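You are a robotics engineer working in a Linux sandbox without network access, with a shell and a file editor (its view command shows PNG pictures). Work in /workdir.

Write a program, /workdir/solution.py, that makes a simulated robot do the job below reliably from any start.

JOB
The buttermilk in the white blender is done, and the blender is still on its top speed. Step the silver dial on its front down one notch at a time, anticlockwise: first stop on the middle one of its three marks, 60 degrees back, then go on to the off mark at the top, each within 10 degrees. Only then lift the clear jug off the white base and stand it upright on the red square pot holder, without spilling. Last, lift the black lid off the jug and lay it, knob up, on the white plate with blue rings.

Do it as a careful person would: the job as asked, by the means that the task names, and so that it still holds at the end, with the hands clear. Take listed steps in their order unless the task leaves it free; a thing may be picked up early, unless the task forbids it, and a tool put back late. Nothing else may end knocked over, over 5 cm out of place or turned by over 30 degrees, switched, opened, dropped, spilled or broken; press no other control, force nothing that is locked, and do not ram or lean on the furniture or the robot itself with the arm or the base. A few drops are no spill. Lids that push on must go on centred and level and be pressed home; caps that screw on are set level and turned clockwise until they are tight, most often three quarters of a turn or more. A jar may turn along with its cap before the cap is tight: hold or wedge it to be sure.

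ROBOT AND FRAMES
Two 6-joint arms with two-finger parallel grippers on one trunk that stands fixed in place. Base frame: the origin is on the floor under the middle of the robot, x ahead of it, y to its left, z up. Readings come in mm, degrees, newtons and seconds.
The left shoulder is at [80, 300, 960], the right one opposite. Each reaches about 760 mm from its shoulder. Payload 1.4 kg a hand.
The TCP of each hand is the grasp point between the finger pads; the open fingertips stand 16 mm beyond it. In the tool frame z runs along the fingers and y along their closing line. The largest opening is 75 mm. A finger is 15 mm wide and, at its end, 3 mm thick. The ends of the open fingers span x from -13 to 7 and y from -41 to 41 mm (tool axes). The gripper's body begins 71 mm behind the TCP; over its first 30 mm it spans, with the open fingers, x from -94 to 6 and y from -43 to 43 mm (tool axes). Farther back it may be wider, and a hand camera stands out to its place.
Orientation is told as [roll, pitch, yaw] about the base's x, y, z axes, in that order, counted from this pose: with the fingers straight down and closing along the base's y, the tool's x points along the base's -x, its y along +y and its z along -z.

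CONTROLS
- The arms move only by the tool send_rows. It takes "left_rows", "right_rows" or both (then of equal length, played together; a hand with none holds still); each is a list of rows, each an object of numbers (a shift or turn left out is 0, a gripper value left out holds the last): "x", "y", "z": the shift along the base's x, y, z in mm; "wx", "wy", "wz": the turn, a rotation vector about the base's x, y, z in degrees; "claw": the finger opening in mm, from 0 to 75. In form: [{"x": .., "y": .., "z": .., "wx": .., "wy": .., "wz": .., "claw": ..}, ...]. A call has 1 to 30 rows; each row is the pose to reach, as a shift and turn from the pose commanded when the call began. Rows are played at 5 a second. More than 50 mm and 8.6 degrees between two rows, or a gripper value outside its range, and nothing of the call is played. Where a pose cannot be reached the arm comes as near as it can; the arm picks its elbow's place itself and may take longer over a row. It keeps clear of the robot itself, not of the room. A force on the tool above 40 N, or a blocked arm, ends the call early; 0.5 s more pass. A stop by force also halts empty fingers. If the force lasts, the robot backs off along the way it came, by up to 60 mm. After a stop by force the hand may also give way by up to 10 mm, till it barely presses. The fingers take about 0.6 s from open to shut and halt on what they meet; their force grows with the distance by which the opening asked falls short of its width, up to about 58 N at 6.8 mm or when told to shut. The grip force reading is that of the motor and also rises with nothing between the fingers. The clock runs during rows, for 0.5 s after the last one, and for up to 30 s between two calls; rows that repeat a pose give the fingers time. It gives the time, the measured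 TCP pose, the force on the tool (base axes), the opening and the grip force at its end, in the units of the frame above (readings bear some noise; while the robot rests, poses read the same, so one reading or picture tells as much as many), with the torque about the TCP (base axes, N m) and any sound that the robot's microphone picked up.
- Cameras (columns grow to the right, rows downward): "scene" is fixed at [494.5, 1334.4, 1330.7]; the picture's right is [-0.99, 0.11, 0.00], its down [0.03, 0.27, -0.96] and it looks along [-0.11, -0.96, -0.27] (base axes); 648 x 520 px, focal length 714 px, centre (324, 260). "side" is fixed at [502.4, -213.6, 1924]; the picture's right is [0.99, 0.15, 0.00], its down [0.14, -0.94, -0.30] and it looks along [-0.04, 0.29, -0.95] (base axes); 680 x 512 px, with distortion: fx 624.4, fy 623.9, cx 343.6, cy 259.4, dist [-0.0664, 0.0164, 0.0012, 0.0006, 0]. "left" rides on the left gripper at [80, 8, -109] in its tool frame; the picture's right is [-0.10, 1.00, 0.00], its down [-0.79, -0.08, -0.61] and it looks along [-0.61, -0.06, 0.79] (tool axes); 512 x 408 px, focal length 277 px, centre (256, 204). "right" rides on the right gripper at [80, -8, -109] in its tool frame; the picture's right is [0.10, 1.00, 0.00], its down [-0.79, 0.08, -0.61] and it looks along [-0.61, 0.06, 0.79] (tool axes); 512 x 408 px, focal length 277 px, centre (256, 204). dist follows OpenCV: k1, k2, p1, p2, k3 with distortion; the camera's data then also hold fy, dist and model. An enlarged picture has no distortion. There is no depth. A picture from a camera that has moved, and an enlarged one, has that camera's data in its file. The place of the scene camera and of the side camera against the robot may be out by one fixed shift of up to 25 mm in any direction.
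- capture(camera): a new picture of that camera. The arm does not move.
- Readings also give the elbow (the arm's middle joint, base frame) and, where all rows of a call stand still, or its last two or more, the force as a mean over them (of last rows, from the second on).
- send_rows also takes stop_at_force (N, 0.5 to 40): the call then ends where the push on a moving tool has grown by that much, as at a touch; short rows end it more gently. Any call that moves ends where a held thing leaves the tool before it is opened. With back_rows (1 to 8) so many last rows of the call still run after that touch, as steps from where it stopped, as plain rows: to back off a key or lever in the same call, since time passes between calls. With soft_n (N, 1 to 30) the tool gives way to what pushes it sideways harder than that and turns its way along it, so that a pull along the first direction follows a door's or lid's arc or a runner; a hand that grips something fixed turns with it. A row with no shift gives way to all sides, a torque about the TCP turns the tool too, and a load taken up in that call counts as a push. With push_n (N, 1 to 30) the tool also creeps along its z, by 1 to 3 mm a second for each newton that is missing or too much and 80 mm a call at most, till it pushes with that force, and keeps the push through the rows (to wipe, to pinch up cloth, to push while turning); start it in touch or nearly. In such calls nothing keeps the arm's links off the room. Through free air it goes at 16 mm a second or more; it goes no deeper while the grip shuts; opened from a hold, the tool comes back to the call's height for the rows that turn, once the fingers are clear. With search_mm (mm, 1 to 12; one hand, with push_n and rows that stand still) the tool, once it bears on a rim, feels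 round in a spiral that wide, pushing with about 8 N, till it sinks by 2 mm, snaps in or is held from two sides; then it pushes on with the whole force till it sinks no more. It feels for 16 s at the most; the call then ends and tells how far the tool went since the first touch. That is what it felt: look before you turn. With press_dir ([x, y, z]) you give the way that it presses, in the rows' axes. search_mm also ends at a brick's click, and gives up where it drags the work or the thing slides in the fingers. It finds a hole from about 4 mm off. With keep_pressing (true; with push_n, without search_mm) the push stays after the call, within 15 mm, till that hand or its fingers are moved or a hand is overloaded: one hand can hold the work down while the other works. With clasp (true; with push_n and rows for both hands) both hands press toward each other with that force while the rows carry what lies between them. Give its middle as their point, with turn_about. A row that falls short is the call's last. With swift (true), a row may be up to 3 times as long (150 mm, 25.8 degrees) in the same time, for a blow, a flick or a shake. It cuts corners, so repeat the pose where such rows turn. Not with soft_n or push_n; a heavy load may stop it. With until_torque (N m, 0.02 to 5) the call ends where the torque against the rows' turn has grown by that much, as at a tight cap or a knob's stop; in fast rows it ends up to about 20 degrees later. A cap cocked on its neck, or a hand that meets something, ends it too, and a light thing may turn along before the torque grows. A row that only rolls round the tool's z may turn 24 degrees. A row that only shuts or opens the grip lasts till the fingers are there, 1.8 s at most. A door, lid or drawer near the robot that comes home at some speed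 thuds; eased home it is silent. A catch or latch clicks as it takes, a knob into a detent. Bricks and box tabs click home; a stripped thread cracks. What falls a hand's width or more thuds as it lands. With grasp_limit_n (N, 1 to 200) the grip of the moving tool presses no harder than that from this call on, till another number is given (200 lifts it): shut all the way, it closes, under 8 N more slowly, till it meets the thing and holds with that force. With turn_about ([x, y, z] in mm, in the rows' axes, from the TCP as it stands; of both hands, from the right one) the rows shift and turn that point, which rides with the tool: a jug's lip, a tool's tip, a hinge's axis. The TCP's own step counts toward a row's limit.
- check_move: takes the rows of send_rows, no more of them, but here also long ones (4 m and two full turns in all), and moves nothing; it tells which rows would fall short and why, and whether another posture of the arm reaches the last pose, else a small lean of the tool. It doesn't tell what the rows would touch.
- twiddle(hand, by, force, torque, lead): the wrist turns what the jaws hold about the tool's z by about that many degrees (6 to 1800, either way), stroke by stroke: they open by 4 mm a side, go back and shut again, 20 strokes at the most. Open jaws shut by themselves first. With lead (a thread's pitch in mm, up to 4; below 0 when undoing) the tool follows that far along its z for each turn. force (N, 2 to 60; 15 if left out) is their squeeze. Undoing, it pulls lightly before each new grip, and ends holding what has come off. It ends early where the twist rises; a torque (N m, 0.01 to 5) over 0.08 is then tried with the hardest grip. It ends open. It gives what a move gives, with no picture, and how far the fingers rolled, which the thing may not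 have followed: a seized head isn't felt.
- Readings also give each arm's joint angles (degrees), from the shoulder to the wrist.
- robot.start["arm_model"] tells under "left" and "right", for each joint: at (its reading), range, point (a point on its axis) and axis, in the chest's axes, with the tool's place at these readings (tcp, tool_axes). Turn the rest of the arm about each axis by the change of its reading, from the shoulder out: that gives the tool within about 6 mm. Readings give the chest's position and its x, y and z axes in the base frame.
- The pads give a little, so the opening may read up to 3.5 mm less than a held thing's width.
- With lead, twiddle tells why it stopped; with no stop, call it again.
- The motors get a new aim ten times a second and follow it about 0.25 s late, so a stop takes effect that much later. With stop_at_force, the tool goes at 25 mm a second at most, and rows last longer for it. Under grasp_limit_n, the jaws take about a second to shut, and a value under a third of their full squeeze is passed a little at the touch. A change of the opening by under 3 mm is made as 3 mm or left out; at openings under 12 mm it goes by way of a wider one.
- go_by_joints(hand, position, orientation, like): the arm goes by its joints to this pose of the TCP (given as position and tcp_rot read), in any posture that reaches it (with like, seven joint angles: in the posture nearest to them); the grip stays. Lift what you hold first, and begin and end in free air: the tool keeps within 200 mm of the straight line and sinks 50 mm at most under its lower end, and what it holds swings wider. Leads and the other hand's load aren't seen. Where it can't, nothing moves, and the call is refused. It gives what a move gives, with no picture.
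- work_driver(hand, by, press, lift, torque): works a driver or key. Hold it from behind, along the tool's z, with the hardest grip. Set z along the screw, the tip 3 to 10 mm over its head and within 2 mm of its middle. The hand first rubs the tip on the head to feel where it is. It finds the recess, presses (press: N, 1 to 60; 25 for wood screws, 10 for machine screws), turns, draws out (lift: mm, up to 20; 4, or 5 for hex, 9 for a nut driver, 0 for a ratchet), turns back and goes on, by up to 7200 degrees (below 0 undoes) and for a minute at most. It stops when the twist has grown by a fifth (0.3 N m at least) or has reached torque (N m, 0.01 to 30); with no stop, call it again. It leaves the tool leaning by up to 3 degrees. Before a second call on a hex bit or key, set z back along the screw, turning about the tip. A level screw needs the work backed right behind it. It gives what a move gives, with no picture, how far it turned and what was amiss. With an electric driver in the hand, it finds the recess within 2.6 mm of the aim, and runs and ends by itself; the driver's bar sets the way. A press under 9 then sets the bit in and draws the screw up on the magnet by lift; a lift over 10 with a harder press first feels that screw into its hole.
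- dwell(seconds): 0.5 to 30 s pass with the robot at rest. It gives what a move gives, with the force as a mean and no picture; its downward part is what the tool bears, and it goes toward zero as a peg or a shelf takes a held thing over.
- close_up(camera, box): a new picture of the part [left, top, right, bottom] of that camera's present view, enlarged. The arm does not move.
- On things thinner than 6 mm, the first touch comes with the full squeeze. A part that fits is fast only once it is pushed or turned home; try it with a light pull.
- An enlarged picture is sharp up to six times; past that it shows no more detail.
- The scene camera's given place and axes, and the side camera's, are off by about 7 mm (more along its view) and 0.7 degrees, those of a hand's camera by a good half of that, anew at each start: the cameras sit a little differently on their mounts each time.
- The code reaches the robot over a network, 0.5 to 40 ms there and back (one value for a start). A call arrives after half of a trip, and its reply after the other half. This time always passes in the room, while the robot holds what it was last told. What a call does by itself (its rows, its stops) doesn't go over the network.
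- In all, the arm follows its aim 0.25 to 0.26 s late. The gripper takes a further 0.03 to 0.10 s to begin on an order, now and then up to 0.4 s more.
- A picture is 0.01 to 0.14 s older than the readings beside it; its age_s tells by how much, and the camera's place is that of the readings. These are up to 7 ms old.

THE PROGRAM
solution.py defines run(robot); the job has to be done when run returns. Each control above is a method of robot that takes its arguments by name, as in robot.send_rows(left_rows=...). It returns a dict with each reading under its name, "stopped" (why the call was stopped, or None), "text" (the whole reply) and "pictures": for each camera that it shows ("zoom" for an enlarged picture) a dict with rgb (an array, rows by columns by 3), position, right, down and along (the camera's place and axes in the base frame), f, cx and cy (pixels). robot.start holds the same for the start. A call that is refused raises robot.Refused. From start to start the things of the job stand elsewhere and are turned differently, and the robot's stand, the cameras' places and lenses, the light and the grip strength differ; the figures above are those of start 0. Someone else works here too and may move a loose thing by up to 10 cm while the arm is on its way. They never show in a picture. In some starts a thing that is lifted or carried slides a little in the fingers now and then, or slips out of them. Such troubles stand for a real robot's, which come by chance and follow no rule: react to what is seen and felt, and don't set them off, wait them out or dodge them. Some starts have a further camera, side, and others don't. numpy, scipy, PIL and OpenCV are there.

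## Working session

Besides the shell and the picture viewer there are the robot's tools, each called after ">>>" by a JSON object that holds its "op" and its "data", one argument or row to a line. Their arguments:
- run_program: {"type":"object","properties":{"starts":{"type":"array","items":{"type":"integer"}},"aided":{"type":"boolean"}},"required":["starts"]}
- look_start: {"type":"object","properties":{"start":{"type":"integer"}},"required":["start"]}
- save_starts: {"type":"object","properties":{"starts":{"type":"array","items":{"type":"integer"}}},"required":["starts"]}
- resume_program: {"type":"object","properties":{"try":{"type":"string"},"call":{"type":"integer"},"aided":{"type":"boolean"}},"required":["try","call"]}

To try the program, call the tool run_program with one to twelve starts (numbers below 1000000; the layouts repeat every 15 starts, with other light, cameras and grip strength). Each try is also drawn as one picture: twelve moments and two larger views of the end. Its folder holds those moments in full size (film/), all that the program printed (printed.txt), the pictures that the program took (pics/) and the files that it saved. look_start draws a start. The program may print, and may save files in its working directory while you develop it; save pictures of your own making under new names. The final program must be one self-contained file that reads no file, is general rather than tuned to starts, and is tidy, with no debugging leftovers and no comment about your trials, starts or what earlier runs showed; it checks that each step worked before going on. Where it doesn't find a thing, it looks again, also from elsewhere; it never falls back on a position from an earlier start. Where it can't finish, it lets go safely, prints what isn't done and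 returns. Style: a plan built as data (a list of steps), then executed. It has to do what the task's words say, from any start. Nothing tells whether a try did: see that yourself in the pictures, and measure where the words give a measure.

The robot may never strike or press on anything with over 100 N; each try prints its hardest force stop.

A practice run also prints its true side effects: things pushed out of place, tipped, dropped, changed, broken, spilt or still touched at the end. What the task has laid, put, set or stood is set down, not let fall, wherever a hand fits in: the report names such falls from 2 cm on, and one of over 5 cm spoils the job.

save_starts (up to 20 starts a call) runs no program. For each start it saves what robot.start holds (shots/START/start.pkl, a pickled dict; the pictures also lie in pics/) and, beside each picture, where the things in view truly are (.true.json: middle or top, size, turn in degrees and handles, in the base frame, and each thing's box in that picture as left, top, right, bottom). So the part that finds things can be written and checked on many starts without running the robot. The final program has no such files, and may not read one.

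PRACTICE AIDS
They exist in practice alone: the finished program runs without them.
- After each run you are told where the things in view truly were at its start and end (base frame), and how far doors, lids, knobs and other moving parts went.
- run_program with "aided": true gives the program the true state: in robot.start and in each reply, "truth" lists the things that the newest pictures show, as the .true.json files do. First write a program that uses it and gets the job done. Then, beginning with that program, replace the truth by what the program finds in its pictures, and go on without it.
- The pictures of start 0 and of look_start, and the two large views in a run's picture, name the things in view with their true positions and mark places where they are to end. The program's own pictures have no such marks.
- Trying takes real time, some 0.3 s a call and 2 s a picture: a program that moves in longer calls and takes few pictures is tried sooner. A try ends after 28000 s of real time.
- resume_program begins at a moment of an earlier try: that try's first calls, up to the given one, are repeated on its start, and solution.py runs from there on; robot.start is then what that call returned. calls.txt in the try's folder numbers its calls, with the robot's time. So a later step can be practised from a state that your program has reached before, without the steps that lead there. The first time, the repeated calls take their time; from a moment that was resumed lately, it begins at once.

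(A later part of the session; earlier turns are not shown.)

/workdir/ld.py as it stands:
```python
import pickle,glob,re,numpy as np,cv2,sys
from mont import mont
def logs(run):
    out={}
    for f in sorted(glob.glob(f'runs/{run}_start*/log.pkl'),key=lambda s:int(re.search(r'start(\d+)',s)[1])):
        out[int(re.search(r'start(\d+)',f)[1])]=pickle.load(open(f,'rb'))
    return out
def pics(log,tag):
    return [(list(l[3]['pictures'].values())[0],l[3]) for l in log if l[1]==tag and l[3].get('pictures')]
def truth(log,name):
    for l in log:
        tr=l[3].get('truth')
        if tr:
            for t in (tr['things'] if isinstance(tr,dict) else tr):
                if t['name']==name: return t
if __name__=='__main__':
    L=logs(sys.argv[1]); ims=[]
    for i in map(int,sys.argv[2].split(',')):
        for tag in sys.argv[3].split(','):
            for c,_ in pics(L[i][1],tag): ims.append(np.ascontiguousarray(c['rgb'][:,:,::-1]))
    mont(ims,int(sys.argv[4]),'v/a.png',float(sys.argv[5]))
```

>>> {"op": "run_program", "data": {
  "starts": [107,108,109,110,111,112,113,114,115,116,117,118]
}}

```text
start 107: the program ran to its end; ended at 205 s after 184 calls; force stops 0; side effects: none; picture: runs/054_start107/film.png
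truly, at the start (base frame, mm): mixer grinder speed dial middle [627.0, -60.0, 885.0], turned to 120.0 degrees (shut 0.0, open 120.0); blender jug middle [720.0, -85.0, 1053.0], turned -90.0 degrees; pot holder middle [620.0, 142.0, 806.0], turned 92.0 degrees; blender lid middle [720.0, -60.0, 1162.0], turned -90.0 degrees; dinner plate middle [384.0, 348.0, 812.0], turned 89.0 degrees; tongs middle [565.0, 425.0, 815.0], turned -87.0 degrees; chilli middle [500.0, -100.0, 810.0], turned -80.0 degrees; chilli middle [535.0, -100.0, 810.0], turned -88.0 degrees; chilli middle [570.0, -100.0, 810.0], turned -96.0 degrees; dish cloth middle [353.0, -3.0, 801.0], its own corners [[274.0, 82.0, 801.0], [269.0, -77.0, 801.0], [428.0, -84.0, 801.0], [433.0, 75.0, 801.0]], 100% lying open; oil spoon middle [615.0, 500.0, 807.0], turned 82.0 degrees; top right drawers drawer middle [491.0, 50.0, 688.0], slid to 0.0 (shut 0.0, open 475.0); cinnamon jar middle [735.0, 305.0, 923.0], turned 180.0 degrees; lid middle [735.0, 305.0, 957.0], turned 180.0 degrees; paprika jar middle [740.0, 305.0, 1045.0], turned 180.0 degrees; lid middle [740.0, 305.0, 1079.0], turned 180.0 degrees
truly, at the end (base frame, mm): mixer grinder speed dial middle [627.0, -60.0, 885.0], turned to 0.0 degrees (shut 0.0, open 120.0); blender jug middle [649.0, 117.0, 912.0], turned -71.0 degrees; pot holder middle [623.0, 143.0, 806.0], turned 92.0 degrees; blender lid middle [386.0, 345.0, 822.0], turned -81.0 degrees; dinner plate middle [384.0, 348.0, 812.0], turned 89.0 degrees; tongs middle [565.0, 425.0, 815.0], turned -87.0 degrees; chilli middle [500.0, -100.0, 810.0], turned -80.0 degrees; lid middle [740.0, 305.0, 1079.0], turned 180.0 degrees; paprika jar middle [740.0, 305.0, 1045.0],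 turned 180.0 degrees; chilli middle [535.0, -100.0, 810.0], turned -88.0 degrees; lid middle [735.0, 305.0, 957.0], turned 180.0 degrees; chilli middle [570.0, -100.0, 810.0], turned -96.0 degrees; dish cloth middle [353.0, -3.0, 801.0], its own corners [[274.0, 82.0, 801.0], [269.0, -77.0, 801.0], [428.0, -84.0, 801.0], [433.0, 75.0, 801.0]], 100% lying open; cinnamon jar middle [735.0, 305.0, 923.0], turned 180.0 degrees
truly, parts that move: mixer grinder speed dial turns from 0 (shut) to 120 (open) degrees: 120 at the start, 0 to 120 on the way, 0 at the end; top right drawers drawer slides from 0 (shut) to 475 (open) mm: 0 at the start, 0 to 0 on the way, 0 at the end; kitchen scale tare button slides from 0 (shut) to 2 (open) mm: -0 at the start, -0 to -0 on the way, -0 at the end; mixer grinder drive turns from 0 (shut) to 180 (open) degrees: 136698 at the start, 136698 to 136698 on the way, 136698 at the end
Done.

start 108: the program ran to its end; ended at 293 s after 277 calls; force stops 0; side effects: none; picture: runs/054_start108/film.png
truly, at the start (base frame, mm): mixer grinder speed dial middle [577.0, -110.0, 885.0], turned to 120.0 degrees (shut 0.0, open 120.0); blender jug middle [670.0, -135.0, 1053.0], turned -90.0 degrees; pot holder middle [509.0, 65.0, 806.0], turned 96.0 degrees; blender lid middle [670.0, -110.0, 1162.0], turned -90.0 degrees; dinner plate middle [302.0, 303.0, 812.0], turned 177.0 degrees; tongs middle [515.0, 375.0, 815.0], turned -87.0 degrees; chilli middle [450.0, -150.0, 810.0], turned -80.0 degrees; chilli middle [485.0, -150.0, 810.0], turned -88.0 degrees; chilli middle [520.0, -150.0, 810.0], turned -96.0 degrees; oil spoon middle [565.0, 450.0, 807.0], turned 82.0 degrees; dish cloth middle [303.0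, -53.0, 801.0], its own corners [[224.0, 32.0, 801.0], [219.0, -127.0, 801.0], [378.0, -134.0, 801.0], [383.0, 25.0, 801.0]], 100% lying open; cinnamon jar middle [685.0, 255.0, 923.0], turned 180.0 degrees; lid middle [685.0, 255.0, 957.0], turned 180.0 degrees; wooden spatula middle [687.0, 456.0, 869.0], turned -178.0 degrees; mixer grinder middle [670.0, -110.0, 875.0], turned -90.0 degrees; paprika jar middle [690.0, 255.0, 1045.0], turned 180.0 degrees
truly, at the end (base frame, mm): mixer grinder speed dial middle [577.0, -110.0, 885.0], turned to 0.5 degrees (shut 0.0, open 120.0); blender jug middle [540.0, 47.0, 912.0], turned -95.0 degrees; pot holder middle [523.0, 76.0, 806.0], turned 99.0 degrees; blender lid middle [294.0, 307.0, 822.0], turned -37.0 degrees; dinner plate middle [302.0, 303.0, 812.0], turned 177.0 degrees; lid middle [690.0, 255.0, 1079.0], turned 180.0 degrees; chilli middle [450.0, -150.0, 810.0], turned -80.0 degrees; tongs middle [515.0, 375.0, 815.0], turned -87.0 degrees; paprika jar middle [690.0, 255.0, 1045.0], turned 180.0 degrees; chilli middle [485.0, -150.0, 810.0], turned -88.0 degrees; lid middle [685.0, 255.0, 957.0], turned 180.0 degrees; chilli middle [520.0, -150.0, 810.0], turned -96.0 degrees; cinnamon jar middle [685.0, 255.0, 923.0], turned 180.0 degrees; dish cloth middle [303.0, -53.0, 801.0], its own corners [[224.0, 32.0, 801.0], [219.0, -127.0, 801.0], [378.0, -134.0, 801.0], [383.0, 25.0, 801.0]], 100% lying open; oil spoon middle [565.0, 450.0, 807.0], turned 82.0 degrees; mixer grinder drive middle [670.0, -110.0, 946.0], turned to 126096.7 degrees (shut 0.0, open 180.0)
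truly, parts that move: mixer grinder speed dial turns from 0 (shut) to 120 (open) degrees: 120 at the start, 0.5 to 120 on the way, 0.5 at the end; kitchen scale tare button slides from 0 (shut) to 2 (open) mm: -0 at the start, -0 to -0 on the way, -0 at the end; mixer grinder drive turns from 0 (shut) to 180 (open) degrees: 126097 at the start, 126097 to 126097 on the way, 126097 at the end
Looking again: the jug has come down beside its place.
Done.

start 109: the program ran to its end; ended at 200 s after 188 calls; force stops 0; side effects: none; picture: runs/054_start109/film.png
truly, at the start (base frame, mm): mixer grinder speed dial middle [627.0, -110.0, 885.0], turned to 120.0 degrees (shut 0.0, open 120.0); blender jug middle [720.0, -135.0, 1053.0], turned -90.0 degrees; pot holder middle [530.0, 21.0, 806.0], turned 170.0 degrees; blender lid middle [720.0, -110.0, 1162.0], turned -90.0 degrees; dinner plate middle [390.0, 260.0, 812.0], turned -90.0 degrees; chilli middle [500.0, -150.0, 810.0], turned -80.0 degrees; tongs middle [565.0, 375.0, 815.0], turned -87.0 degrees; chilli middle [535.0, -150.0, 810.0], turned -88.0 degrees; chilli middle [570.0, -150.0, 810.0], turned -96.0 degrees; dish cloth middle [353.0, -53.0, 801.0], its own corners [[274.0, 32.0, 801.0], [269.0, -127.0, 801.0], [428.0, -134.0, 801.0], [433.0, 25.0, 801.0]], 100% lying open; oil spoon middle [615.0, 450.0, 807.0], turned 82.0 degrees; cinnamon jar middle [735.0, 255.0, 923.0], turned 180.0 degrees; chutney bowl middle [500.0, 650.0, 820.0], turned -90.0 degrees; top right drawers drawer middle [491.0, 0.0, 688.0], slid to 0.0 (shut 0.0, open 475.0); mixer grinder middle [720.0, -110.0, 875.0], turned -90.0 degrees; wooden spatula middle [737.0, 456.0, 869.0], turned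 -178.0 degrees
truly, at the end (base frame, mm): mixer grinder speed dial middle [627.0, -110.0, 885.0], turned to 0.1 degrees (shut 0.0, open 120.0); blender jug middle [553.0, 7.0, 913.0], turned -78.0 degrees; pot holder middle [536.0, 25.0, 806.0], turned 171.0 degrees; blender lid middle [396.0, 260.0, 822.0], turned -67.0 degrees; dinner plate middle [390.0, 260.0, 812.0], turned -90.0 degrees; chilli middle [500.0, -150.0, 810.0], turned -80.0 degrees; tongs middle [565.0, 375.0, 815.0], turned -87.0 degrees; chilli middle [535.0, -150.0, 810.0], turned -88.0 degrees; dish cloth middle [353.0, -53.0, 801.0], its own corners [[274.0, 32.0, 801.0], [269.0, -127.0, 801.0], [428.0, -134.0, 801.0], [433.0, 25.0, 801.0]], 100% lying open; chilli middle [570.0, -150.0, 810.0], turned -96.0 degrees; paprika jar middle [740.0, 255.0, 1045.0], turned 180.0 degrees; oil spoon middle [615.0, 450.0, 807.0], turned 82.0 degrees; cinnamon jar middle [735.0, 255.0, 923.0], turned 180.0 degrees
truly, parts that move: mixer grinder speed dial turns from 0 (shut) to 120 (open) degrees: 120 at the start, 0.1 to 120 on the way, 0.1 at the end; top right drawers drawer slides from 0 (shut) to 475 (open) mm: 0 at the start, 0 to 0 on the way, 0 at the end; second right drawers drawer slides from 0 (shut) to 475 (open) mm: 0 at the start, 0 to 0 on the way, 0 at the end; kitchen scale tare button slides from 0 (shut) to 2 (open) mm: -0 at the start, -0 to -0 on the way, -0 at the end; mixer grinder drive turns from 0 (shut) to 180 (open) degrees: 123757 at the start, 123757 to 123757 on the way, 123757 at the end
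Done.

start 110: the program ran to its end; ended at 209 s after 194 calls; force stops 0; side effects: none; picture: runs/054_start110/film.png
truly, at the start (base frame, mm): mixer grinder speed dial middle [627.0, -60.0, 885.0], turned to 120.0 degrees (shut 0.0, open 120.0); blender jug middle [720.0, -85.0, 1053.0], turned -90.0 degrees; pot holder middle [530.0, 100.0, 806.0], turned -90.0 degrees; blender lid middle [720.0, -60.0, 1162.0], turned -90.0 degrees; dinner plate middle [370.0, 422.0, 812.0], turned 5.0 degrees; tongs middle [565.0, 425.0, 815.0], turned -87.0 degrees; chilli middle [500.0, -100.0, 810.0], turned -80.0 degrees; chilli middle [535.0, -100.0, 810.0], turned -88.0 degrees; chilli middle [570.0, -100.0, 810.0], turned -96.0 degrees; dish cloth middle [353.0, -3.0, 801.0], its own corners [[274.0, 82.0, 801.0], [269.0, -77.0, 801.0], [428.0, -84.0, 801.0], [433.0, 75.0, 801.0]], 100% lying open; oil spoon middle [615.0, 500.0, 807.0], turned 82.0 degrees; cinnamon jar middle [735.0, 305.0, 923.0], turned 180.0 degrees; lid middle [735.0, 305.0, 957.0], turned 180.0 degrees; paprika jar middle [740.0, 305.0, 1045.0], turned 180.0 degrees; lid middle [740.0, 305.0, 1079.0], turned 180.0 degrees; wooden spatula middle [737.0, 506.0, 869.0], turned -178.0 degrees
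truly, at the end (base frame, mm): mixer grinder speed dial middle [627.0, -60.0, 885.0], turned to 0.5 degrees (shut 0.0, open 120.0); blender jug middle [540.0, 78.0, 914.0], turned -64.0 degrees; pot holder middle [533.0, 102.0, 806.0], turned -89.0 degrees; blender lid middle [370.0, 423.0, 822.0], turned -14.0 degrees; dinner plate middle [370.0, 422.0, 812.0], turned 5.0 degrees; tongs middle [565.0, 425.0, 815.0], turned -87.0 degrees; lid middle [740.0, 305.0, 1079.0], turned 180.0 degrees; chilli middle [500.0, -100.0, 810.0], turned -80.0 degrees; paprika jar middle [740.0, 305.0, 1045.0], turned 180.0 degrees; chilli middle [535.0, -100.0, 810.0], turned -88.0 degrees; lid middle [735.0, 305.0, 957.0], turned 180.0 degrees; chilli middle [570.0, -100.0, 810.0], turned -96.0 degrees; cinnamon jar middle [735.0, 305.0, 923.0], turned 180.0 degrees; dish cloth middle [353.0, -3.0, 801.0], its own corners [[274.0, 82.0, 801.0], [269.0, -77.0, 801.0], [428.0, -84.0, 801.0], [433.0, 75.0, 801.0]], 100% lying open
truly, parts that move: mixer grinder speed dial turns from 0 (shut) to 120 (open) degrees: 120 at the start, 0.5 to 120 on the way, 0.5 at the end; kitchen scale tare button slides from 0 (shut) to 2 (open) mm: -0 at the start, -0 to -0 on the way, -0 at the end; mixer grinder drive turns from 0 (shut) to 180 (open) degrees: 131530 at the start, 131530 to 131530 on the way, 131530 at the end
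Done.

start 111: the program ran to its end; ended at 205 s after 192 calls; force stops 0; side effects: none; picture: runs/054_start111/film.png
truly, at the start (base frame, mm): mixer grinder speed dial middle [577.0, -60.0, 885.0], turned to 120.0 degrees (shut 0.0, open 120.0); blender jug middle [670.0, -85.0, 1053.0], turned -90.0 degrees; pot holder middle [512.0, 119.0, 806.0], turned 0.0 degrees; blender lid middle [670.0, -60.0, 1162.0], turned -90.0 degrees; dinner plate middle [331.0, 369.0, 812.0], turned 0.0 degrees; tongs middle [515.0, 425.0, 815.0], turned -87.0 degrees; chilli middle [450.0, -100.0, 810.0], turned -80.0 degrees; chilli middle [485.0, -100.0, 810.0], turned -88.0 degrees; chilli middle [520.0, -100.0, 810.0], turned -96.0 degrees; cinnamon jar middle [685.0, 305.0, 923.0], turned 180.0 degrees; oil spoon middle [565.0, 500.0, 807.0], turned 82.0 degrees; lid middle [685.0, 305.0, 957.0], turned 180.0 degrees; top right drawers drawer middle [441.0, 50.0, 688.0], slid to 0.0 (shut 0.0, open 475.0); dish cloth middle [303.0, -3.0, 801.0], its own corners [[224.0, 82.0, 801.0], [219.0, -77.0, 801.0], [378.0, -84.0, 801.0], [383.0, 75.0, 801.0]], 100% lying open; paprika jar middle [690.0, 305.0, 1045.0], turned 180.0 degrees; lid middle [690.0, 305.0, 1079.0], turned 180.0 degrees
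truly, at the end (base frame, mm): mixer grinder speed dial middle [577.0, -60.0, 885.0], turned to 0.4 degrees (shut 0.0, open 120.0); blender jug middle [521.0, 83.0, 912.0], turned -80.0 degrees; pot holder middle [519.0, 123.0, 806.0], turned 0.0 degrees; blender lid middle [337.0, 369.0, 822.0], turned -67.0 degrees; dinner plate middle [331.0, 369.0, 812.0], turned 1.0 degrees; lid middle [690.0, 305.0, 1079.0], turned 180.0 degrees; paprika jar middle [690.0, 305.0, 1045.0], turned 180.0 degrees; tongs middle [515.0, 425.0, 815.0], turned -87.0 degrees; chilli middle [450.0, -100.0, 810.0], turned -80.0 degrees; lid middle [685.0, 305.0, 957.0], turned 180.0 degrees; chilli middle [485.0, -100.0, 810.0], turned -88.0 degrees; cinnamon jar middle [685.0, 305.0, 923.0], turned 180.0 degrees; chilli middle [520.0, -100.0, 810.0], turned -96.0 degrees; oil spoon middle [565.0, 500.0, 807.0], turned 82.0 degrees; lid middle [722.0, 437.0, 940.0], turned -72.0 degrees; dish cloth middle [303.0, -3.0, 801.0], its own corners [[224.0, 82.0, 801.0], [219.0, -77.0, 801.0], [378.0, -84.0, 801.0], [383.0, 75.0, 801.0]], 100% lying open
truly, parts that move: mixer grinder speed dial turns from 0 (shut) to 120 (open) degrees: 120 at the start, 0.4 to 120 on the way, 0.4 at the end; top right drawers drawer slides from 0 (shut) to 475 (open) mm: 0 at the start, 0 to 0 on the way, 0 at the end; kitchen scale tare button slides from 0 (shut) to 2 (open) mm: -0 at the start, -0 to -0 on the way, -0 at the end; mixer grinder drive turns from 0 (shut) to 180 (open) degrees: 127585 at the start, 127585 to 127585 on the way, 127585 at the end
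Done.

start 112: the program ran to its end; ended at 205 s after 189 calls; force stops 0; side effects: none; picture: runs/054_start112/film.png
truly, at the start (base frame, mm): mixer grinder speed dial middle [577.0, -60.0, 885.0], turned to 120.0 degrees (shut 0.0, open 120.0); blender jug middle [670.0, -85.0, 1053.0], turned -90.0 degrees; pot holder middle [547.0, 127.0, 806.0], turned 177.0 degrees; blender lid middle [670.0, -60.0, 1162.0], turned -90.0 degrees; dinner plate middle [310.0, 386.0, 812.0], turned 102.0 degrees; tongs middle [515.0, 425.0, 815.0], turned -87.0 degrees; chilli middle [450.0, -100.0, 810.0], turned -80.0 degrees; chilli middle [485.0, -100.0, 810.0], turned -88.0 degrees; chilli middle [520.0, -100.0, 810.0], turned -96.0 degrees; cinnamon jar middle [685.0, 305.0, 923.0], turned 180.0 degrees; oil spoon middle [565.0, 500.0, 807.0], turned 82.0 degrees; lid middle [685.0, 305.0, 957.0], turned 180.0 degrees; top right drawers drawer middle [441.0, 50.0, 688.0], slid to 0.0 (shut 0.0, open 475.0); dish cloth middle [303.0, -3.0, 801.0], its own corners [[224.0, 82.0, 801.0], [219.0, -77.0, 801.0], [378.0, -84.0, 801.0], [383.0, 75.0, 801.0]], 100% lying open; paprika jar middle [690.0, 305.0, 1045.0], turned 180.0 degrees; lid middle [690.0, 305.0, 1079.0], turned 180.0 degrees
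truly, at the end (base frame, mm): mixer grinder speed dial middle [577.0, -60.0, 885.0], turned to 0.3 degrees (shut 0.0, open 120.0); blender jug middle [558.0, 109.0, 913.0], turned -92.0 degrees; pot holder middle [548.0, 128.0, 806.0], turned 177.0 degrees; blender lid middle [315.0, 394.0, 822.0], turned -91.0 degrees; dinner plate middle [310.0, 386.0, 812.0], turned 102.0 degrees; lid middle [690.0, 305.0, 1079.0], turned 180.0 degrees; paprika jar middle [690.0, 305.0, 1045.0], turned 180.0 degrees; tongs middle [515.0, 425.0, 815.0], turned -87.0 degrees; lid middle [685.0, 305.0, 957.0], turned 180.0 degrees; chilli middle [450.0, -100.0, 810.0], turned -80.0 degrees; chilli middle [485.0, -100.0, 810.0], turned -88.0 degrees; cinnamon jar middle [685.0, 305.0, 923.0], turned 180.0 degrees; chilli middle [520.0, -100.0, 810.0], turned -96.0 degrees; oil spoon middle [565.0, 500.0, 807.0], turned 82.0 degrees; lid middle [722.0, 437.0, 940.0], turned -72.0 degrees; dish cloth middle [303.0, -3.0, 801.0], its own corners [[224.0, 82.0, 801.0], [219.0, -77.0, 801.0], [378.0, -84.0, 801.0], [383.0, 75.0, 801.0]], 100% lying open
truly, parts that move: mixer grinder speed dial turns from 0 (shut) to 120 (open) degrees: 120 at the start, 0.3 to 120 on the way, 0.3 at the end; top right drawers drawer slides from 0 (shut) to 475 (open) mm: 0 at the start, 0 to 0 on the way, 0 at the end; kitchen scale tare button slides from 0 (shut) to 2 (open) mm: -0 at the start, -0 to -0 on the way, -0 at the end; mixer grinder drive turns from 0 (shut) to 180 (open) degrees: 128874 at the start, 128874 to 128874 on the way, 128874 at the end
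Done.

start 113: the program ran to its end; ended at 204 s after 189 calls; force stops 0; side effects: none; picture: runs/054_start113/film.png
truly, at the start (base frame, mm): mixer grinder speed dial middle [577.0, -10.0, 885.0], turned to 120.0 degrees (shut 0.0, open 120.0); blender jug middle [670.0, -35.0, 1053.0], turned -90.0 degrees; pot holder middle [480.0, 150.0, 806.0], turned -90.0 degrees; blender lid middle [670.0, -10.0, 1162.0], turned -90.0 degrees; dinner plate middle [300.0, 396.0, 812.0], turned 1.0 degrees; tongs middle [515.0, 475.0, 815.0], turned -87.0 degrees; chilli middle [450.0, -50.0, 810.0], turned -80.0 degrees; chilli middle [485.0, -50.0, 810.0], turned -88.0 degrees; dish cloth middle [303.0, 47.0, 801.0], its own corners [[224.0, 132.0, 801.0], [219.0, -27.0, 801.0], [378.0, -34.0, 801.0], [383.0, 125.0, 801.0]], 100% lying open; top right drawers drawer middle [441.0, 100.0, 688.0], slid to 0.0 (shut 0.0, open 475.0); chilli middle [520.0, -50.0, 810.0], turned -96.0 degrees; oil spoon middle [565.0, 550.0, 807.0], turned 82.0 degrees; kitchen scale tare button middle [694.0, 140.0, 819.0], slid to -0.0 (shut 0.0, open 2.0); turmeric jar middle [765.0, 355.0, 923.0], turned 180.0 degrees; oil jar middle [722.0, 487.0, 874.0], turned -72.0 degrees; lid middle [722.0, 487.0, 940.0], turned -72.0 degrees
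truly, at the end (base frame, mm): mixer grinder speed dial middle [577.0, -10.0, 885.0], turned to 0.0 degrees (shut 0.0, open 120.0); blender jug middle [487.0, 139.0, 913.0], turned -70.0 degrees; pot holder middle [489.0, 162.0, 806.0], turned -88.0 degrees; blender lid middle [305.0, 404.0, 822.0], turned -69.0 degrees; dinner plate middle [300.0, 396.0, 812.0], turned 0.0 degrees; tongs middle [515.0, 475.0, 815.0], turned -87.0 degrees; dish cloth middle [303.0, 47.0, 801.0], its own corners [[224.0, 132.0, 801.0], [219.0, -27.0, 801.0], [378.0, -34.0, 801.0], [383.0, 125.0, 801.0]], 100% lying open; chilli middle [450.0, -50.0, 810.0], turned -80.0 degrees; chilli middle [485.0, -50.0, 810.0], turned -88.0 degrees; chilli middle [520.0, -50.0, 810.0], turned -96.0 degrees; lid middle [722.0, 487.0, 940.0], turned -72.0 degrees; black pepper jar middle [780.0, 355.0, 1045.0], turned 180.0 degrees
truly, parts that move: mixer grinder speed dial turns from 0 (shut) to 120 (open) degrees: 120 at the start, 0 to 120 on the way, 0 at the end; top right drawers drawer slides from 0 (shut) to 475 (open) mm: 0 at the start, 0 to 0 on the way, 0 at the end; kitchen scale tare button slides from 0 (shut) to 2 (open) mm: -0 at the start, -0 to -0 on the way, -0 at the end; second right drawers drawer slides from 0 (shut) to 475 (open) mm: 0 at the start, 0 to 0 on the way, 0 at the end; mixer grinder drive turns from 0 (shut) to 180 (open) degrees: 132289 at the start, 132289 to 132289 on the way, 132289 at the end; right pot cupboard door turns from 0 (shut) to 108 (open) degrees: 0 at the start, 0 to 0 on the way, 0 at the end
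Done.

start 114: the program ran to its end; ended at 222 s after 204 calls; force stops 0; side effects: none; picture: runs/054_start114/film.png
truly, at the start (base frame, mm): mixer grinder speed dial middle [577.0, -60.0, 885.0], turned to 120.0 degrees (shut 0.0, open 120.0); blender jug middle [670.0, -85.0, 1053.0], turned -90.0 degrees; pot holder middle [508.0, 133.0, 806.0], turned 85.0 degrees; blender lid middle [670.0, -60.0, 1162.0], turned -90.0 degrees; dinner plate middle [313.0, 403.0, 812.0], turned 11.0 degrees; tongs middle [515.0, 425.0, 815.0], turned -87.0 degrees; chilli middle [450.0, -100.0, 810.0], turned -80.0 degrees; chilli middle [485.0, -100.0, 810.0], turned -88.0 degrees; chilli middle [520.0, -100.0, 810.0], turned -96.0 degrees; oil spoon middle [565.0, 500.0, 807.0], turned 82.0 degrees; dish cloth middle [303.0, -3.0, 801.0], its own corners [[224.0, 82.0, 801.0], [219.0, -77.0, 801.0], [378.0, -84.0, 801.0], [383.0, 75.0, 801.0]], 100% lying open; top right drawers drawer middle [441.0, 50.0, 688.0], slid to 0.0 (shut 0.0, open 475.0); oil jar middle [722.0, 437.0, 874.0], turned -72.0 degrees; wooden spatula middle [687.0, 506.0, 869.0], turned -178.0 degrees; lid middle [722.0, 437.0, 940.0], turned -72.0 degrees; mixer grinder middle [670.0, -60.0, 875.0], turned -90.0 degrees
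truly, at the end (base frame, mm): mixer grinder speed dial middle [577.0, -60.0, 885.0], turned to 0.1 degrees (shut 0.0, open 120.0); blender jug middle [540.0, 113.0, 912.0], turned -90.0 degrees; pot holder middle [519.0, 142.0, 806.0], turned 89.0 degrees; blender lid middle [317.0, 409.0, 822.0], turned -8.0 degrees; dinner plate middle [313.0, 403.0, 812.0], turned 11.0 degrees; tongs middle [515.0, 425.0, 815.0], turned -87.0 degrees; chilli middle [450.0, -100.0, 810.0], turned -80.0 degrees; chilli middle [485.0, -100.0, 810.0], turned -88.0 degrees; chilli middle [520.0, -100.0, 810.0], turned -96.0 degrees; oil spoon middle [565.0, 500.0, 807.0], turned 82.0 degrees; lid middle [722.0, 437.0, 940.0], turned -72.0 degrees; dish cloth middle [303.0, -3.0, 801.0], its own corners [[224.0, 82.0, 801.0], [219.0, -77.0, 801.0], [378.0, -84.0, 801.0], [383.0, 75.0, 801.0]], 100% lying open
truly, parts that move: mixer grinder speed dial turns from 0 (shut) to 120 (open) degrees: 120 at the start, 0.1 to 120 on the way, 0.1 at the end; top right drawers drawer slides from 0 (shut) to 475 (open) mm: 0 at the start, 0 to 0 on the way, 0 at the end; kitchen scale tare button slides from 0 (shut) to 2 (open) mm: -0 at the start, -0 to -0 on the way, -0 at the end; mixer grinder drive turns from 0 (shut) to 180 (open) degrees: 127858 at the start, 127858 to 127858 on the way, 127858 at the end
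Done.

start 115: the program ran to its end; ended at 211 s after 197 calls; force stops 0; side effects: none; picture: runs/054_start115/film.png
truly, at the start (base frame, mm): mixer grinder speed dial middle [577.0, -60.0, 885.0], turned to 120.0 degrees (shut 0.0, open 120.0); blender jug middle [670.0, -85.0, 1053.0], turned -90.0 degrees; pot holder middle [521.0, 151.0, 806.0], turned 91.0 degrees; blender lid middle [670.0, -60.0, 1162.0], turned -90.0 degrees; dinner plate middle [319.0, 403.0, 812.0], turned -177.0 degrees; tongs middle [515.0, 425.0, 815.0], turned -87.0 degrees; chilli middle [450.0, -100.0, 810.0], turned -80.0 degrees; chilli middle [485.0, -100.0, 810.0], turned -88.0 degrees; chilli middle [520.0, -100.0, 810.0], turned -96.0 degrees; oil spoon middle [565.0, 500.0, 807.0], turned 82.0 degrees; dish cloth middle [303.0, -3.0, 801.0], its own corners [[224.0, 82.0, 801.0], [219.0, -77.0, 801.0], [378.0, -84.0, 801.0], [383.0, 75.0, 801.0]], 100% lying open; lid middle [722.0, 437.0, 940.0], turned -72.0 degrees; wooden spatula middle [687.0, 506.0, 869.0], turned -178.0 degrees; mixer grinder middle [670.0, -60.0, 875.0], turned -90.0 degrees; kitchen scale tare button middle [694.0, 90.0, 819.0], slid to -0.0 (shut 0.0, open 2.0); steel oil bowl middle [688.0, 534.0, 831.0], turned -90.0 degrees
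truly, at the end (base frame, mm): mixer grinder speed dial middle [577.0, -60.0, 885.0], turned to 0.2 degrees (shut 0.0, open 120.0); blender jug middle [540.0, 129.0, 912.0], turned -90.0 degrees; pot holder middle [526.0, 155.0, 806.0], turned 92.0 degrees; blender lid middle [325.0, 404.0, 822.0], turned -12.0 degrees; dinner plate middle [319.0, 403.0, 812.0], turned -177.0 degrees; tongs middle [515.0, 425.0, 815.0], turned -87.0 degrees; chilli middle [450.0, -100.0, 810.0], turned -80.0 degrees; chilli middle [485.0, -100.0, 810.0], turned -88.0 degrees; chilli middle [520.0, -100.0, 810.0], turned -96.0 degrees; oil spoon middle [565.0, 500.0, 807.0], turned 82.0 degrees; lid middle [722.0, 437.0, 940.0], turned -72.0 degrees; dish cloth middle [303.0, -3.0, 801.0], its own corners [[224.0, 82.0, 801.0], [219.0, -77.0, 801.0], [378.0, -84.0, 801.0], [383.0, 75.0, 801.0]], 100% lying open; mixer grinder drive middle [670.0, -60.0, 946.0], turned to 128035.9 degrees (shut 0.0, open 180.0)
truly, parts that move: mixer grinder speed dial turns from 0 (shut) to 120 (open) degrees: 120 at the start, 0.2 to 120 on the way, 0.2 at the end; kitchen scale tare button slides from 0 (shut) to 2 (open) mm: -0 at the start, -0 to -0 on the way, -0 at the end; mixer grinder drive turns from 0 (shut) to 180 (open) degrees: 128036 at the start, 128036 to 128036 on the way, 128036 at the end; spice rack drawer slides from 0 (shut) to 70 (open) mm: 0 at the start, 0 to 0 on the way, 0 at the end
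Done.

start 116: the program ran to its end; ended at 206 s after 190 calls; force stops 0; side effects: none; picture: runs/054_start116/film.png
truly, at the start (base frame, mm): mixer grinder speed dial middle [577.0, -60.0, 885.0], turned to 120.0 degrees (shut 0.0, open 120.0); blender jug middle [670.0, -85.0, 1053.0], turned -90.0 degrees; pot holder middle [480.0, 100.0, 806.0], turned -90.0 degrees; blender lid middle [670.0, -60.0, 1162.0], turned -90.0 degrees; dinner plate middle [334.0, 324.0, 812.0], turned 87.0 degrees; tongs middle [515.0, 425.0, 815.0], turned -87.0 degrees; chilli middle [450.0, -100.0, 810.0], turned -80.0 degrees; chilli middle [485.0, -100.0, 810.0], turned -88.0 degrees; chilli middle [520.0, -100.0, 810.0], turned -96.0 degrees; oil spoon middle [565.0, 500.0, 807.0], turned 82.0 degrees; dish cloth middle [303.0, -3.0, 801.0], its own corners [[224.0, 82.0, 801.0], [219.0, -77.0, 801.0], [378.0, -84.0, 801.0], [383.0, 75.0, 801.0]], 100% lying open; oil jar middle [722.0, 437.0, 874.0], turned -72.0 degrees; lid middle [722.0, 437.0, 940.0], turned -72.0 degrees; wooden spatula middle [687.0, 506.0, 869.0], turned -178.0 degrees; mixer grinder middle [670.0, -60.0, 875.0], turned -90.0 degrees; kitchen scale tare button middle [694.0, 90.0, 819.0], slid to -0.0 (shut 0.0, open 2.0)
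truly, at the end (base frame, mm): mixer grinder speed dial middle [577.0, -60.0, 885.0], turned to 0.2 degrees (shut 0.0, open 120.0); blender jug middle [490.0, 83.0, 913.0], turned -66.0 degrees; pot holder middle [487.0, 106.0, 806.0], turned -89.0 degrees; blender lid middle [344.0, 328.0, 822.0], turned -37.0 degrees; dinner plate middle [334.0, 324.0, 812.0], turned 87.0 degrees; tongs middle [515.0, 425.0, 815.0], turned -87.0 degrees; chilli middle [450.0, -100.0, 810.0], turned -80.0 degrees; chilli middle [485.0, -100.0, 810.0], turned -88.0 degrees; chilli middle [520.0, -100.0, 810.0], turned -96.0 degrees; oil spoon middle [565.0, 500.0, 807.0], turned 82.0 degrees; lid middle [722.0, 437.0, 940.0], turned -72.0 degrees; dish cloth middle [303.0, -3.0, 801.0], its own corners [[224.0, 82.0, 801.0], [219.0, -77.0, 801.0], [378.0, -84.0, 801.0], [383.0, 75.0, 801.0]], 100% lying open; mixer grinder drive middle [670.0, -60.0, 946.0], turned to 126394.3 degrees (shut 0.0, open 180.0)
truly, parts that move: mixer grinder speed dial turns from 0 (shut) to 120 (open) degrees: 120 at the start, 0.2 to 120 on the way, 0.2 at the end; kitchen scale tare button slides from 0 (shut) to 2 (open) mm: -0 at the start, -0 to -0 on the way, -0 at the end; tap spout turns from 0 (shut) to 60 (open) degrees: 0 at the start, 0 to 0 on the way, 0 at the end; mixer grinder drive turns from 0 (shut) to 180 (open) degrees: 126394 at the start, 126394 to 126394 on the way, 126394 at the end
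Done.

start 117: the program ran to its end; ended at 213 s after 199 calls; force stops 0; side effects: none; picture: runs/054_start117/film.png
truly, at the start (base frame, mm): mixer grinder speed dial middle [577.0, -60.0, 885.0], turned to 120.0 degrees (shut 0.0, open 120.0); blender jug middle [670.0, -85.0, 1053.0], turned -90.0 degrees; pot holder middle [479.0, 63.0, 806.0], turned 100.0 degrees; blender lid middle [670.0, -60.0, 1162.0], turned -90.0 degrees; dinner plate middle [309.0, 328.0, 812.0], turned -83.0 degrees; tongs middle [515.0, 425.0, 815.0], turned -87.0 degrees; chilli middle [450.0, -100.0, 810.0], turned -80.0 degrees; chilli middle [485.0, -100.0, 810.0], turned -88.0 degrees; chilli middle [520.0, -100.0, 810.0], turned -96.0 degrees; cinnamon jar middle [685.0, 305.0, 923.0], turned 180.0 degrees; oil spoon middle [565.0, 500.0, 807.0], turned 82.0 degrees; lid middle [685.0, 305.0, 957.0], turned 180.0 degrees; dish cloth middle [303.0, -3.0, 801.0], its own corners [[224.0, 82.0, 801.0], [219.0, -77.0, 801.0], [378.0, -84.0, 801.0], [383.0, 75.0, 801.0]], 100% lying open; paprika jar middle [690.0, 305.0, 1045.0], turned 180.0 degrees; lid middle [690.0, 305.0, 1079.0], turned 180.0 degrees; oil jar middle [722.0, 437.0, 874.0], turned -72.0 degrees
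truly, at the end (base frame, mm): mixer grinder speed dial middle [577.0, -60.0, 885.0], turned to 0.0 degrees (shut 0.0, open 120.0); blender jug middle [514.0, 45.0, 912.0], turned -84.0 degrees; pot holder middle [489.0, 72.0, 806.0], turned 101.0 degrees; blender lid middle [316.0, 321.0, 822.0], turned -98.0 degrees; dinner plate middle [309.0, 328.0, 812.0], turned -83.0 degrees; lid middle [690.0, 305.0, 1079.0], turned 180.0 degrees; paprika jar middle [690.0, 305.0, 1045.0], turned 180.0 degrees; tongs middle [515.0, 425.0, 815.0], turned -87.0 degrees; chilli middle [450.0, -100.0, 810.0], turned -80.0 degrees; lid middle [685.0, 305.0, 957.0], turned 180.0 degrees; chilli middle [485.0, -100.0, 810.0], turned -88.0 degrees; cinnamon jar middle [685.0, 305.0, 923.0], turned 180.0 degrees; chilli middle [520.0, -100.0, 810.0], turned -96.0 degrees; oil spoon middle [565.0, 500.0, 807.0], turned 82.0 degrees; lid middle [722.0, 437.0, 940.0], turned -72.0 degrees; dish cloth middle [303.0, -3.0, 801.0], its own corners [[224.0, 82.0, 801.0], [219.0, -77.0, 801.0], [378.0, -84.0, 801.0], [383.0, 75.0, 801.0]], 100% lying open
truly, parts that move: mixer grinder speed dial turns from 0 (shut) to 120 (open) degrees: 120 at the start, 0 to 120 on the way, 0 at the end; kitchen scale tare button slides from 0 (shut) to 2 (open) mm: -0 at the start, -0 to -0 on the way, -0 at the end; mixer grinder drive turns from 0 (shut) to 180 (open) degrees: 140809 at the start, 140809 to 140809 on the way, 140809 at the end
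Done.

start 118: the program ran to its end; ended at 200 s after 192 calls; force stops 0; side effects: none; picture: runs/054_start118/film.png
truly, at the start (base frame, mm): mixer grinder speed dial middle [577.0, -60.0, 885.0], turned to 120.0 degrees (shut 0.0, open 120.0); blender jug middle [670.0, -85.0, 1053.0], turned -90.0 degrees; pot holder middle [480.0, 100.0, 806.0], turned -90.0 degrees; blender lid middle [670.0, -60.0, 1162.0], turned -90.0 degrees; dinner plate middle [318.0, 343.0, 812.0], turned 96.0 degrees; tongs middle [515.0, 425.0, 815.0], turned -87.0 degrees; chilli middle [450.0, -100.0, 810.0], turned -80.0 degrees; chilli middle [485.0, -100.0, 810.0], turned -88.0 degrees; chilli middle [520.0, -100.0, 810.0], turned -96.0 degrees; oil spoon middle [565.0, 500.0, 807.0], turned 82.0 degrees; dish cloth middle [303.0, -3.0, 801.0], its own corners [[224.0, 82.0, 801.0], [219.0, -77.0, 801.0], [378.0, -84.0, 801.0], [383.0, 75.0, 801.0]], 100% lying open; oil jar middle [722.0, 437.0, 874.0], turned -72.0 degrees; lid middle [722.0, 437.0, 940.0], turned -72.0 degrees; wooden spatula middle [687.0, 506.0, 869.0], turned -178.0 degrees; mixer grinder middle [670.0, -60.0, 875.0], turned -90.0 degrees; kitchen scale tare button middle [694.0, 90.0, 819.0], slid to -0.0 (shut 0.0, open 2.0)
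truly, at the end (base frame, mm): mixer grinder speed dial middle [577.0, -60.0, 885.0], turned to 0.3 degrees (shut 0.0, open 120.0); blender jug middle [495.0, 82.0, 914.0], turned -56.0 degrees; pot holder middle [486.0, 104.0, 806.0], turned -89.0 degrees; blender lid middle [322.0, 345.0, 822.0], turned -17.0 degrees; dinner plate middle [318.0, 343.0, 812.0], turned 96.0 degrees; tongs middle [515.0, 425.0, 815.0], turned -87.0 degrees; chilli middle [450.0, -100.0, 810.0], turned -80.0 degrees; chilli middle [485.0, -100.0, 810.0], turned -88.0 degrees; chilli middle [520.0, -100.0, 810.0], turned -96.0 degrees; oil spoon middle [565.0, 500.0, 807.0], turned 82.0 degrees; lid middle [722.0, 437.0, 940.0], turned -72.0 degrees; dish cloth middle [303.0, -3.0, 801.0], its own corners [[224.0, 82.0, 801.0], [219.0, -77.0, 801.0], [378.0, -84.0, 801.0], [383.0, 75.0, 801.0]], 100% lying open; wooden spatula middle [687.0, 506.0, 869.0], turned -178.0 degrees; oil jar middle [722.0, 437.0, 874.0], turned -72.0 degrees; mixer grinder drive middle [670.0, -60.0, 946.0], turned to 126593.5 degrees (shut 0.0, open 180.0); spice rack middle [778.0, 307.0, 951.0], turned -90.0 degrees
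truly, parts that move: mixer grinder speed dial turns from 0 (shut) to 120 (open) degrees: 120 at the start, 0.3 to 120 on the way, 0.3 at the end; kitchen scale tare button slides from 0 (shut) to 2 (open) mm: -0 at the start, -0 to -0 on the way, -0 at the end; second right drawers drawer slides from 0 (shut) to 475 (open) mm: 0 at the start, 0 to 0 on the way, 0 at the end; mixer grinder drive turns from 0 (shut) to 180 (open) degrees: 126594 at the start, 126594 to 126594 on the way, 126594 at the end
Done.
```

```bash
cd /workdir; ls runs/054_start108/pics | head -30 | tr '\n' ' '; ls runs/054_start108/film | tr '\n' ' '; echo; sed -n '1,4p;100,104p' runs/054_start108/calls.txt | cut -c1-220; grep -c . runs/054_start108/calls.txt; grep -il "thud" runs/054_start*/calls.txt
```

```text
000_left.json 000_left.png 000_right.json 000_right.png 000_scene.json 000_scene.png 000_side.json 000_side.png 003_left.json 003_left.png 004_right.json 004_right.png 008_right.json 008_right.png 010_zoom.json 010_zoom.png 015_zoom.json 015_zoom.png 031_zoom.json 031_zoom.png 033_zoom.json 033_zoom.png 039_zoom.json 039_zoom.png 055_zoom.json 055_zoom.png 058_left.json 058_left.png 062_zoom.json 062_zoom.png 00_0s.png 01_18s.png 02_42s.png 03_62s.png 04_80s.png 05_96s.png 06_122s.png 07_144s.png 08_172s.png 09_204s.png 10_254s.png 11_293s.png 
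1 2.0 s send_rows
2 4.0 s send_rows
3 4.0 s capture
4 4.4 s capture
100 108.7 s go_by_joints
101 109.6 s go_by_joints
102 110.5 s go_by_joints
103 111.6 s dwell
104 111.6 s capture
277
```

View /workdir/runs/054_start108/film.png

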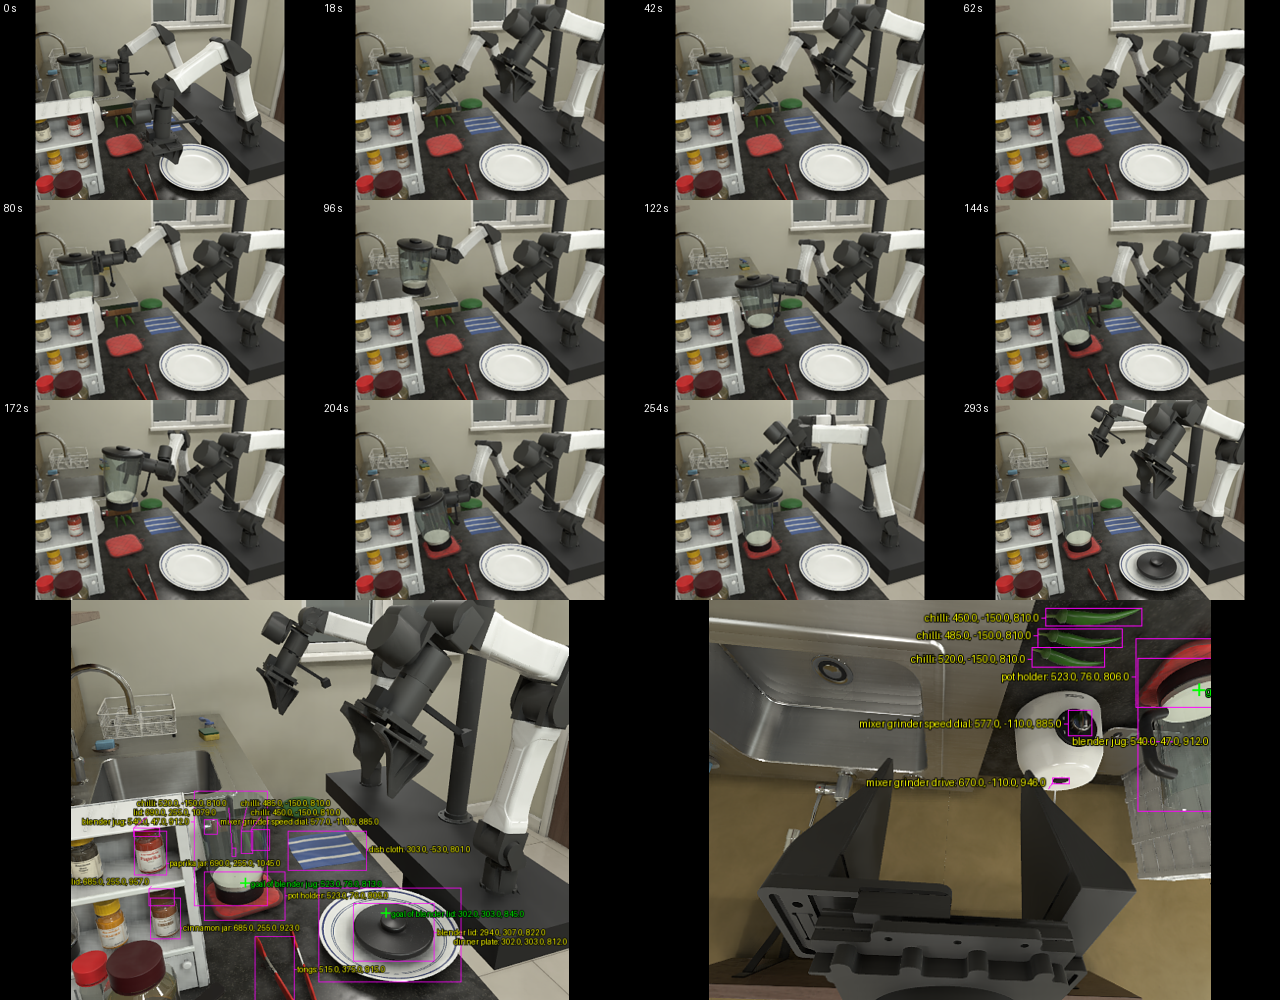

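```bash
cd /workdir && python3 - <<'E'
import glob,cv2,numpy as np,json
from dv import *
rows=[];ends=[]
for s in range(107,119):
    d=f'runs/054_start{s}'
    z=sorted(glob.glob(d+'/pics/*_zoom.png'))
    im=cv2.imread(z[2]); h,w=im.shape[:2]
    im=cv2.resize(im[h//2-150:h//2+150,w//2-150:w//2+150][::-1,::-1],(200,200)).copy(); cv2.putText(im,str(s),(4,16),0,.55,(0,255,0),2); rows.append(im)
    e=cv2.imread(sorted(glob.glob(d+'/film/*.png'))[-1]); e=cv2.resize(e,(300,240)); cv2.putText(e,str(s),(4,16),0,.55,(0,255,0),2); ends.append(e)
a=np.vstack([np.hstack(rows[:6]),np.hstack(rows[6:])]); b=np.vstack([np.hstack(ends[i:i+4]) for i in (0,4,8)])
cv2.imwrite('v/a.png',np.vstack([a,b]))
E
md5sum solution.py final_1.py
```

```text
e6925ff32700cbd0918e5cad095fb9c9  solution.py
e6925ff32700cbd0918e5cad095fb9c9  final_1.py
```

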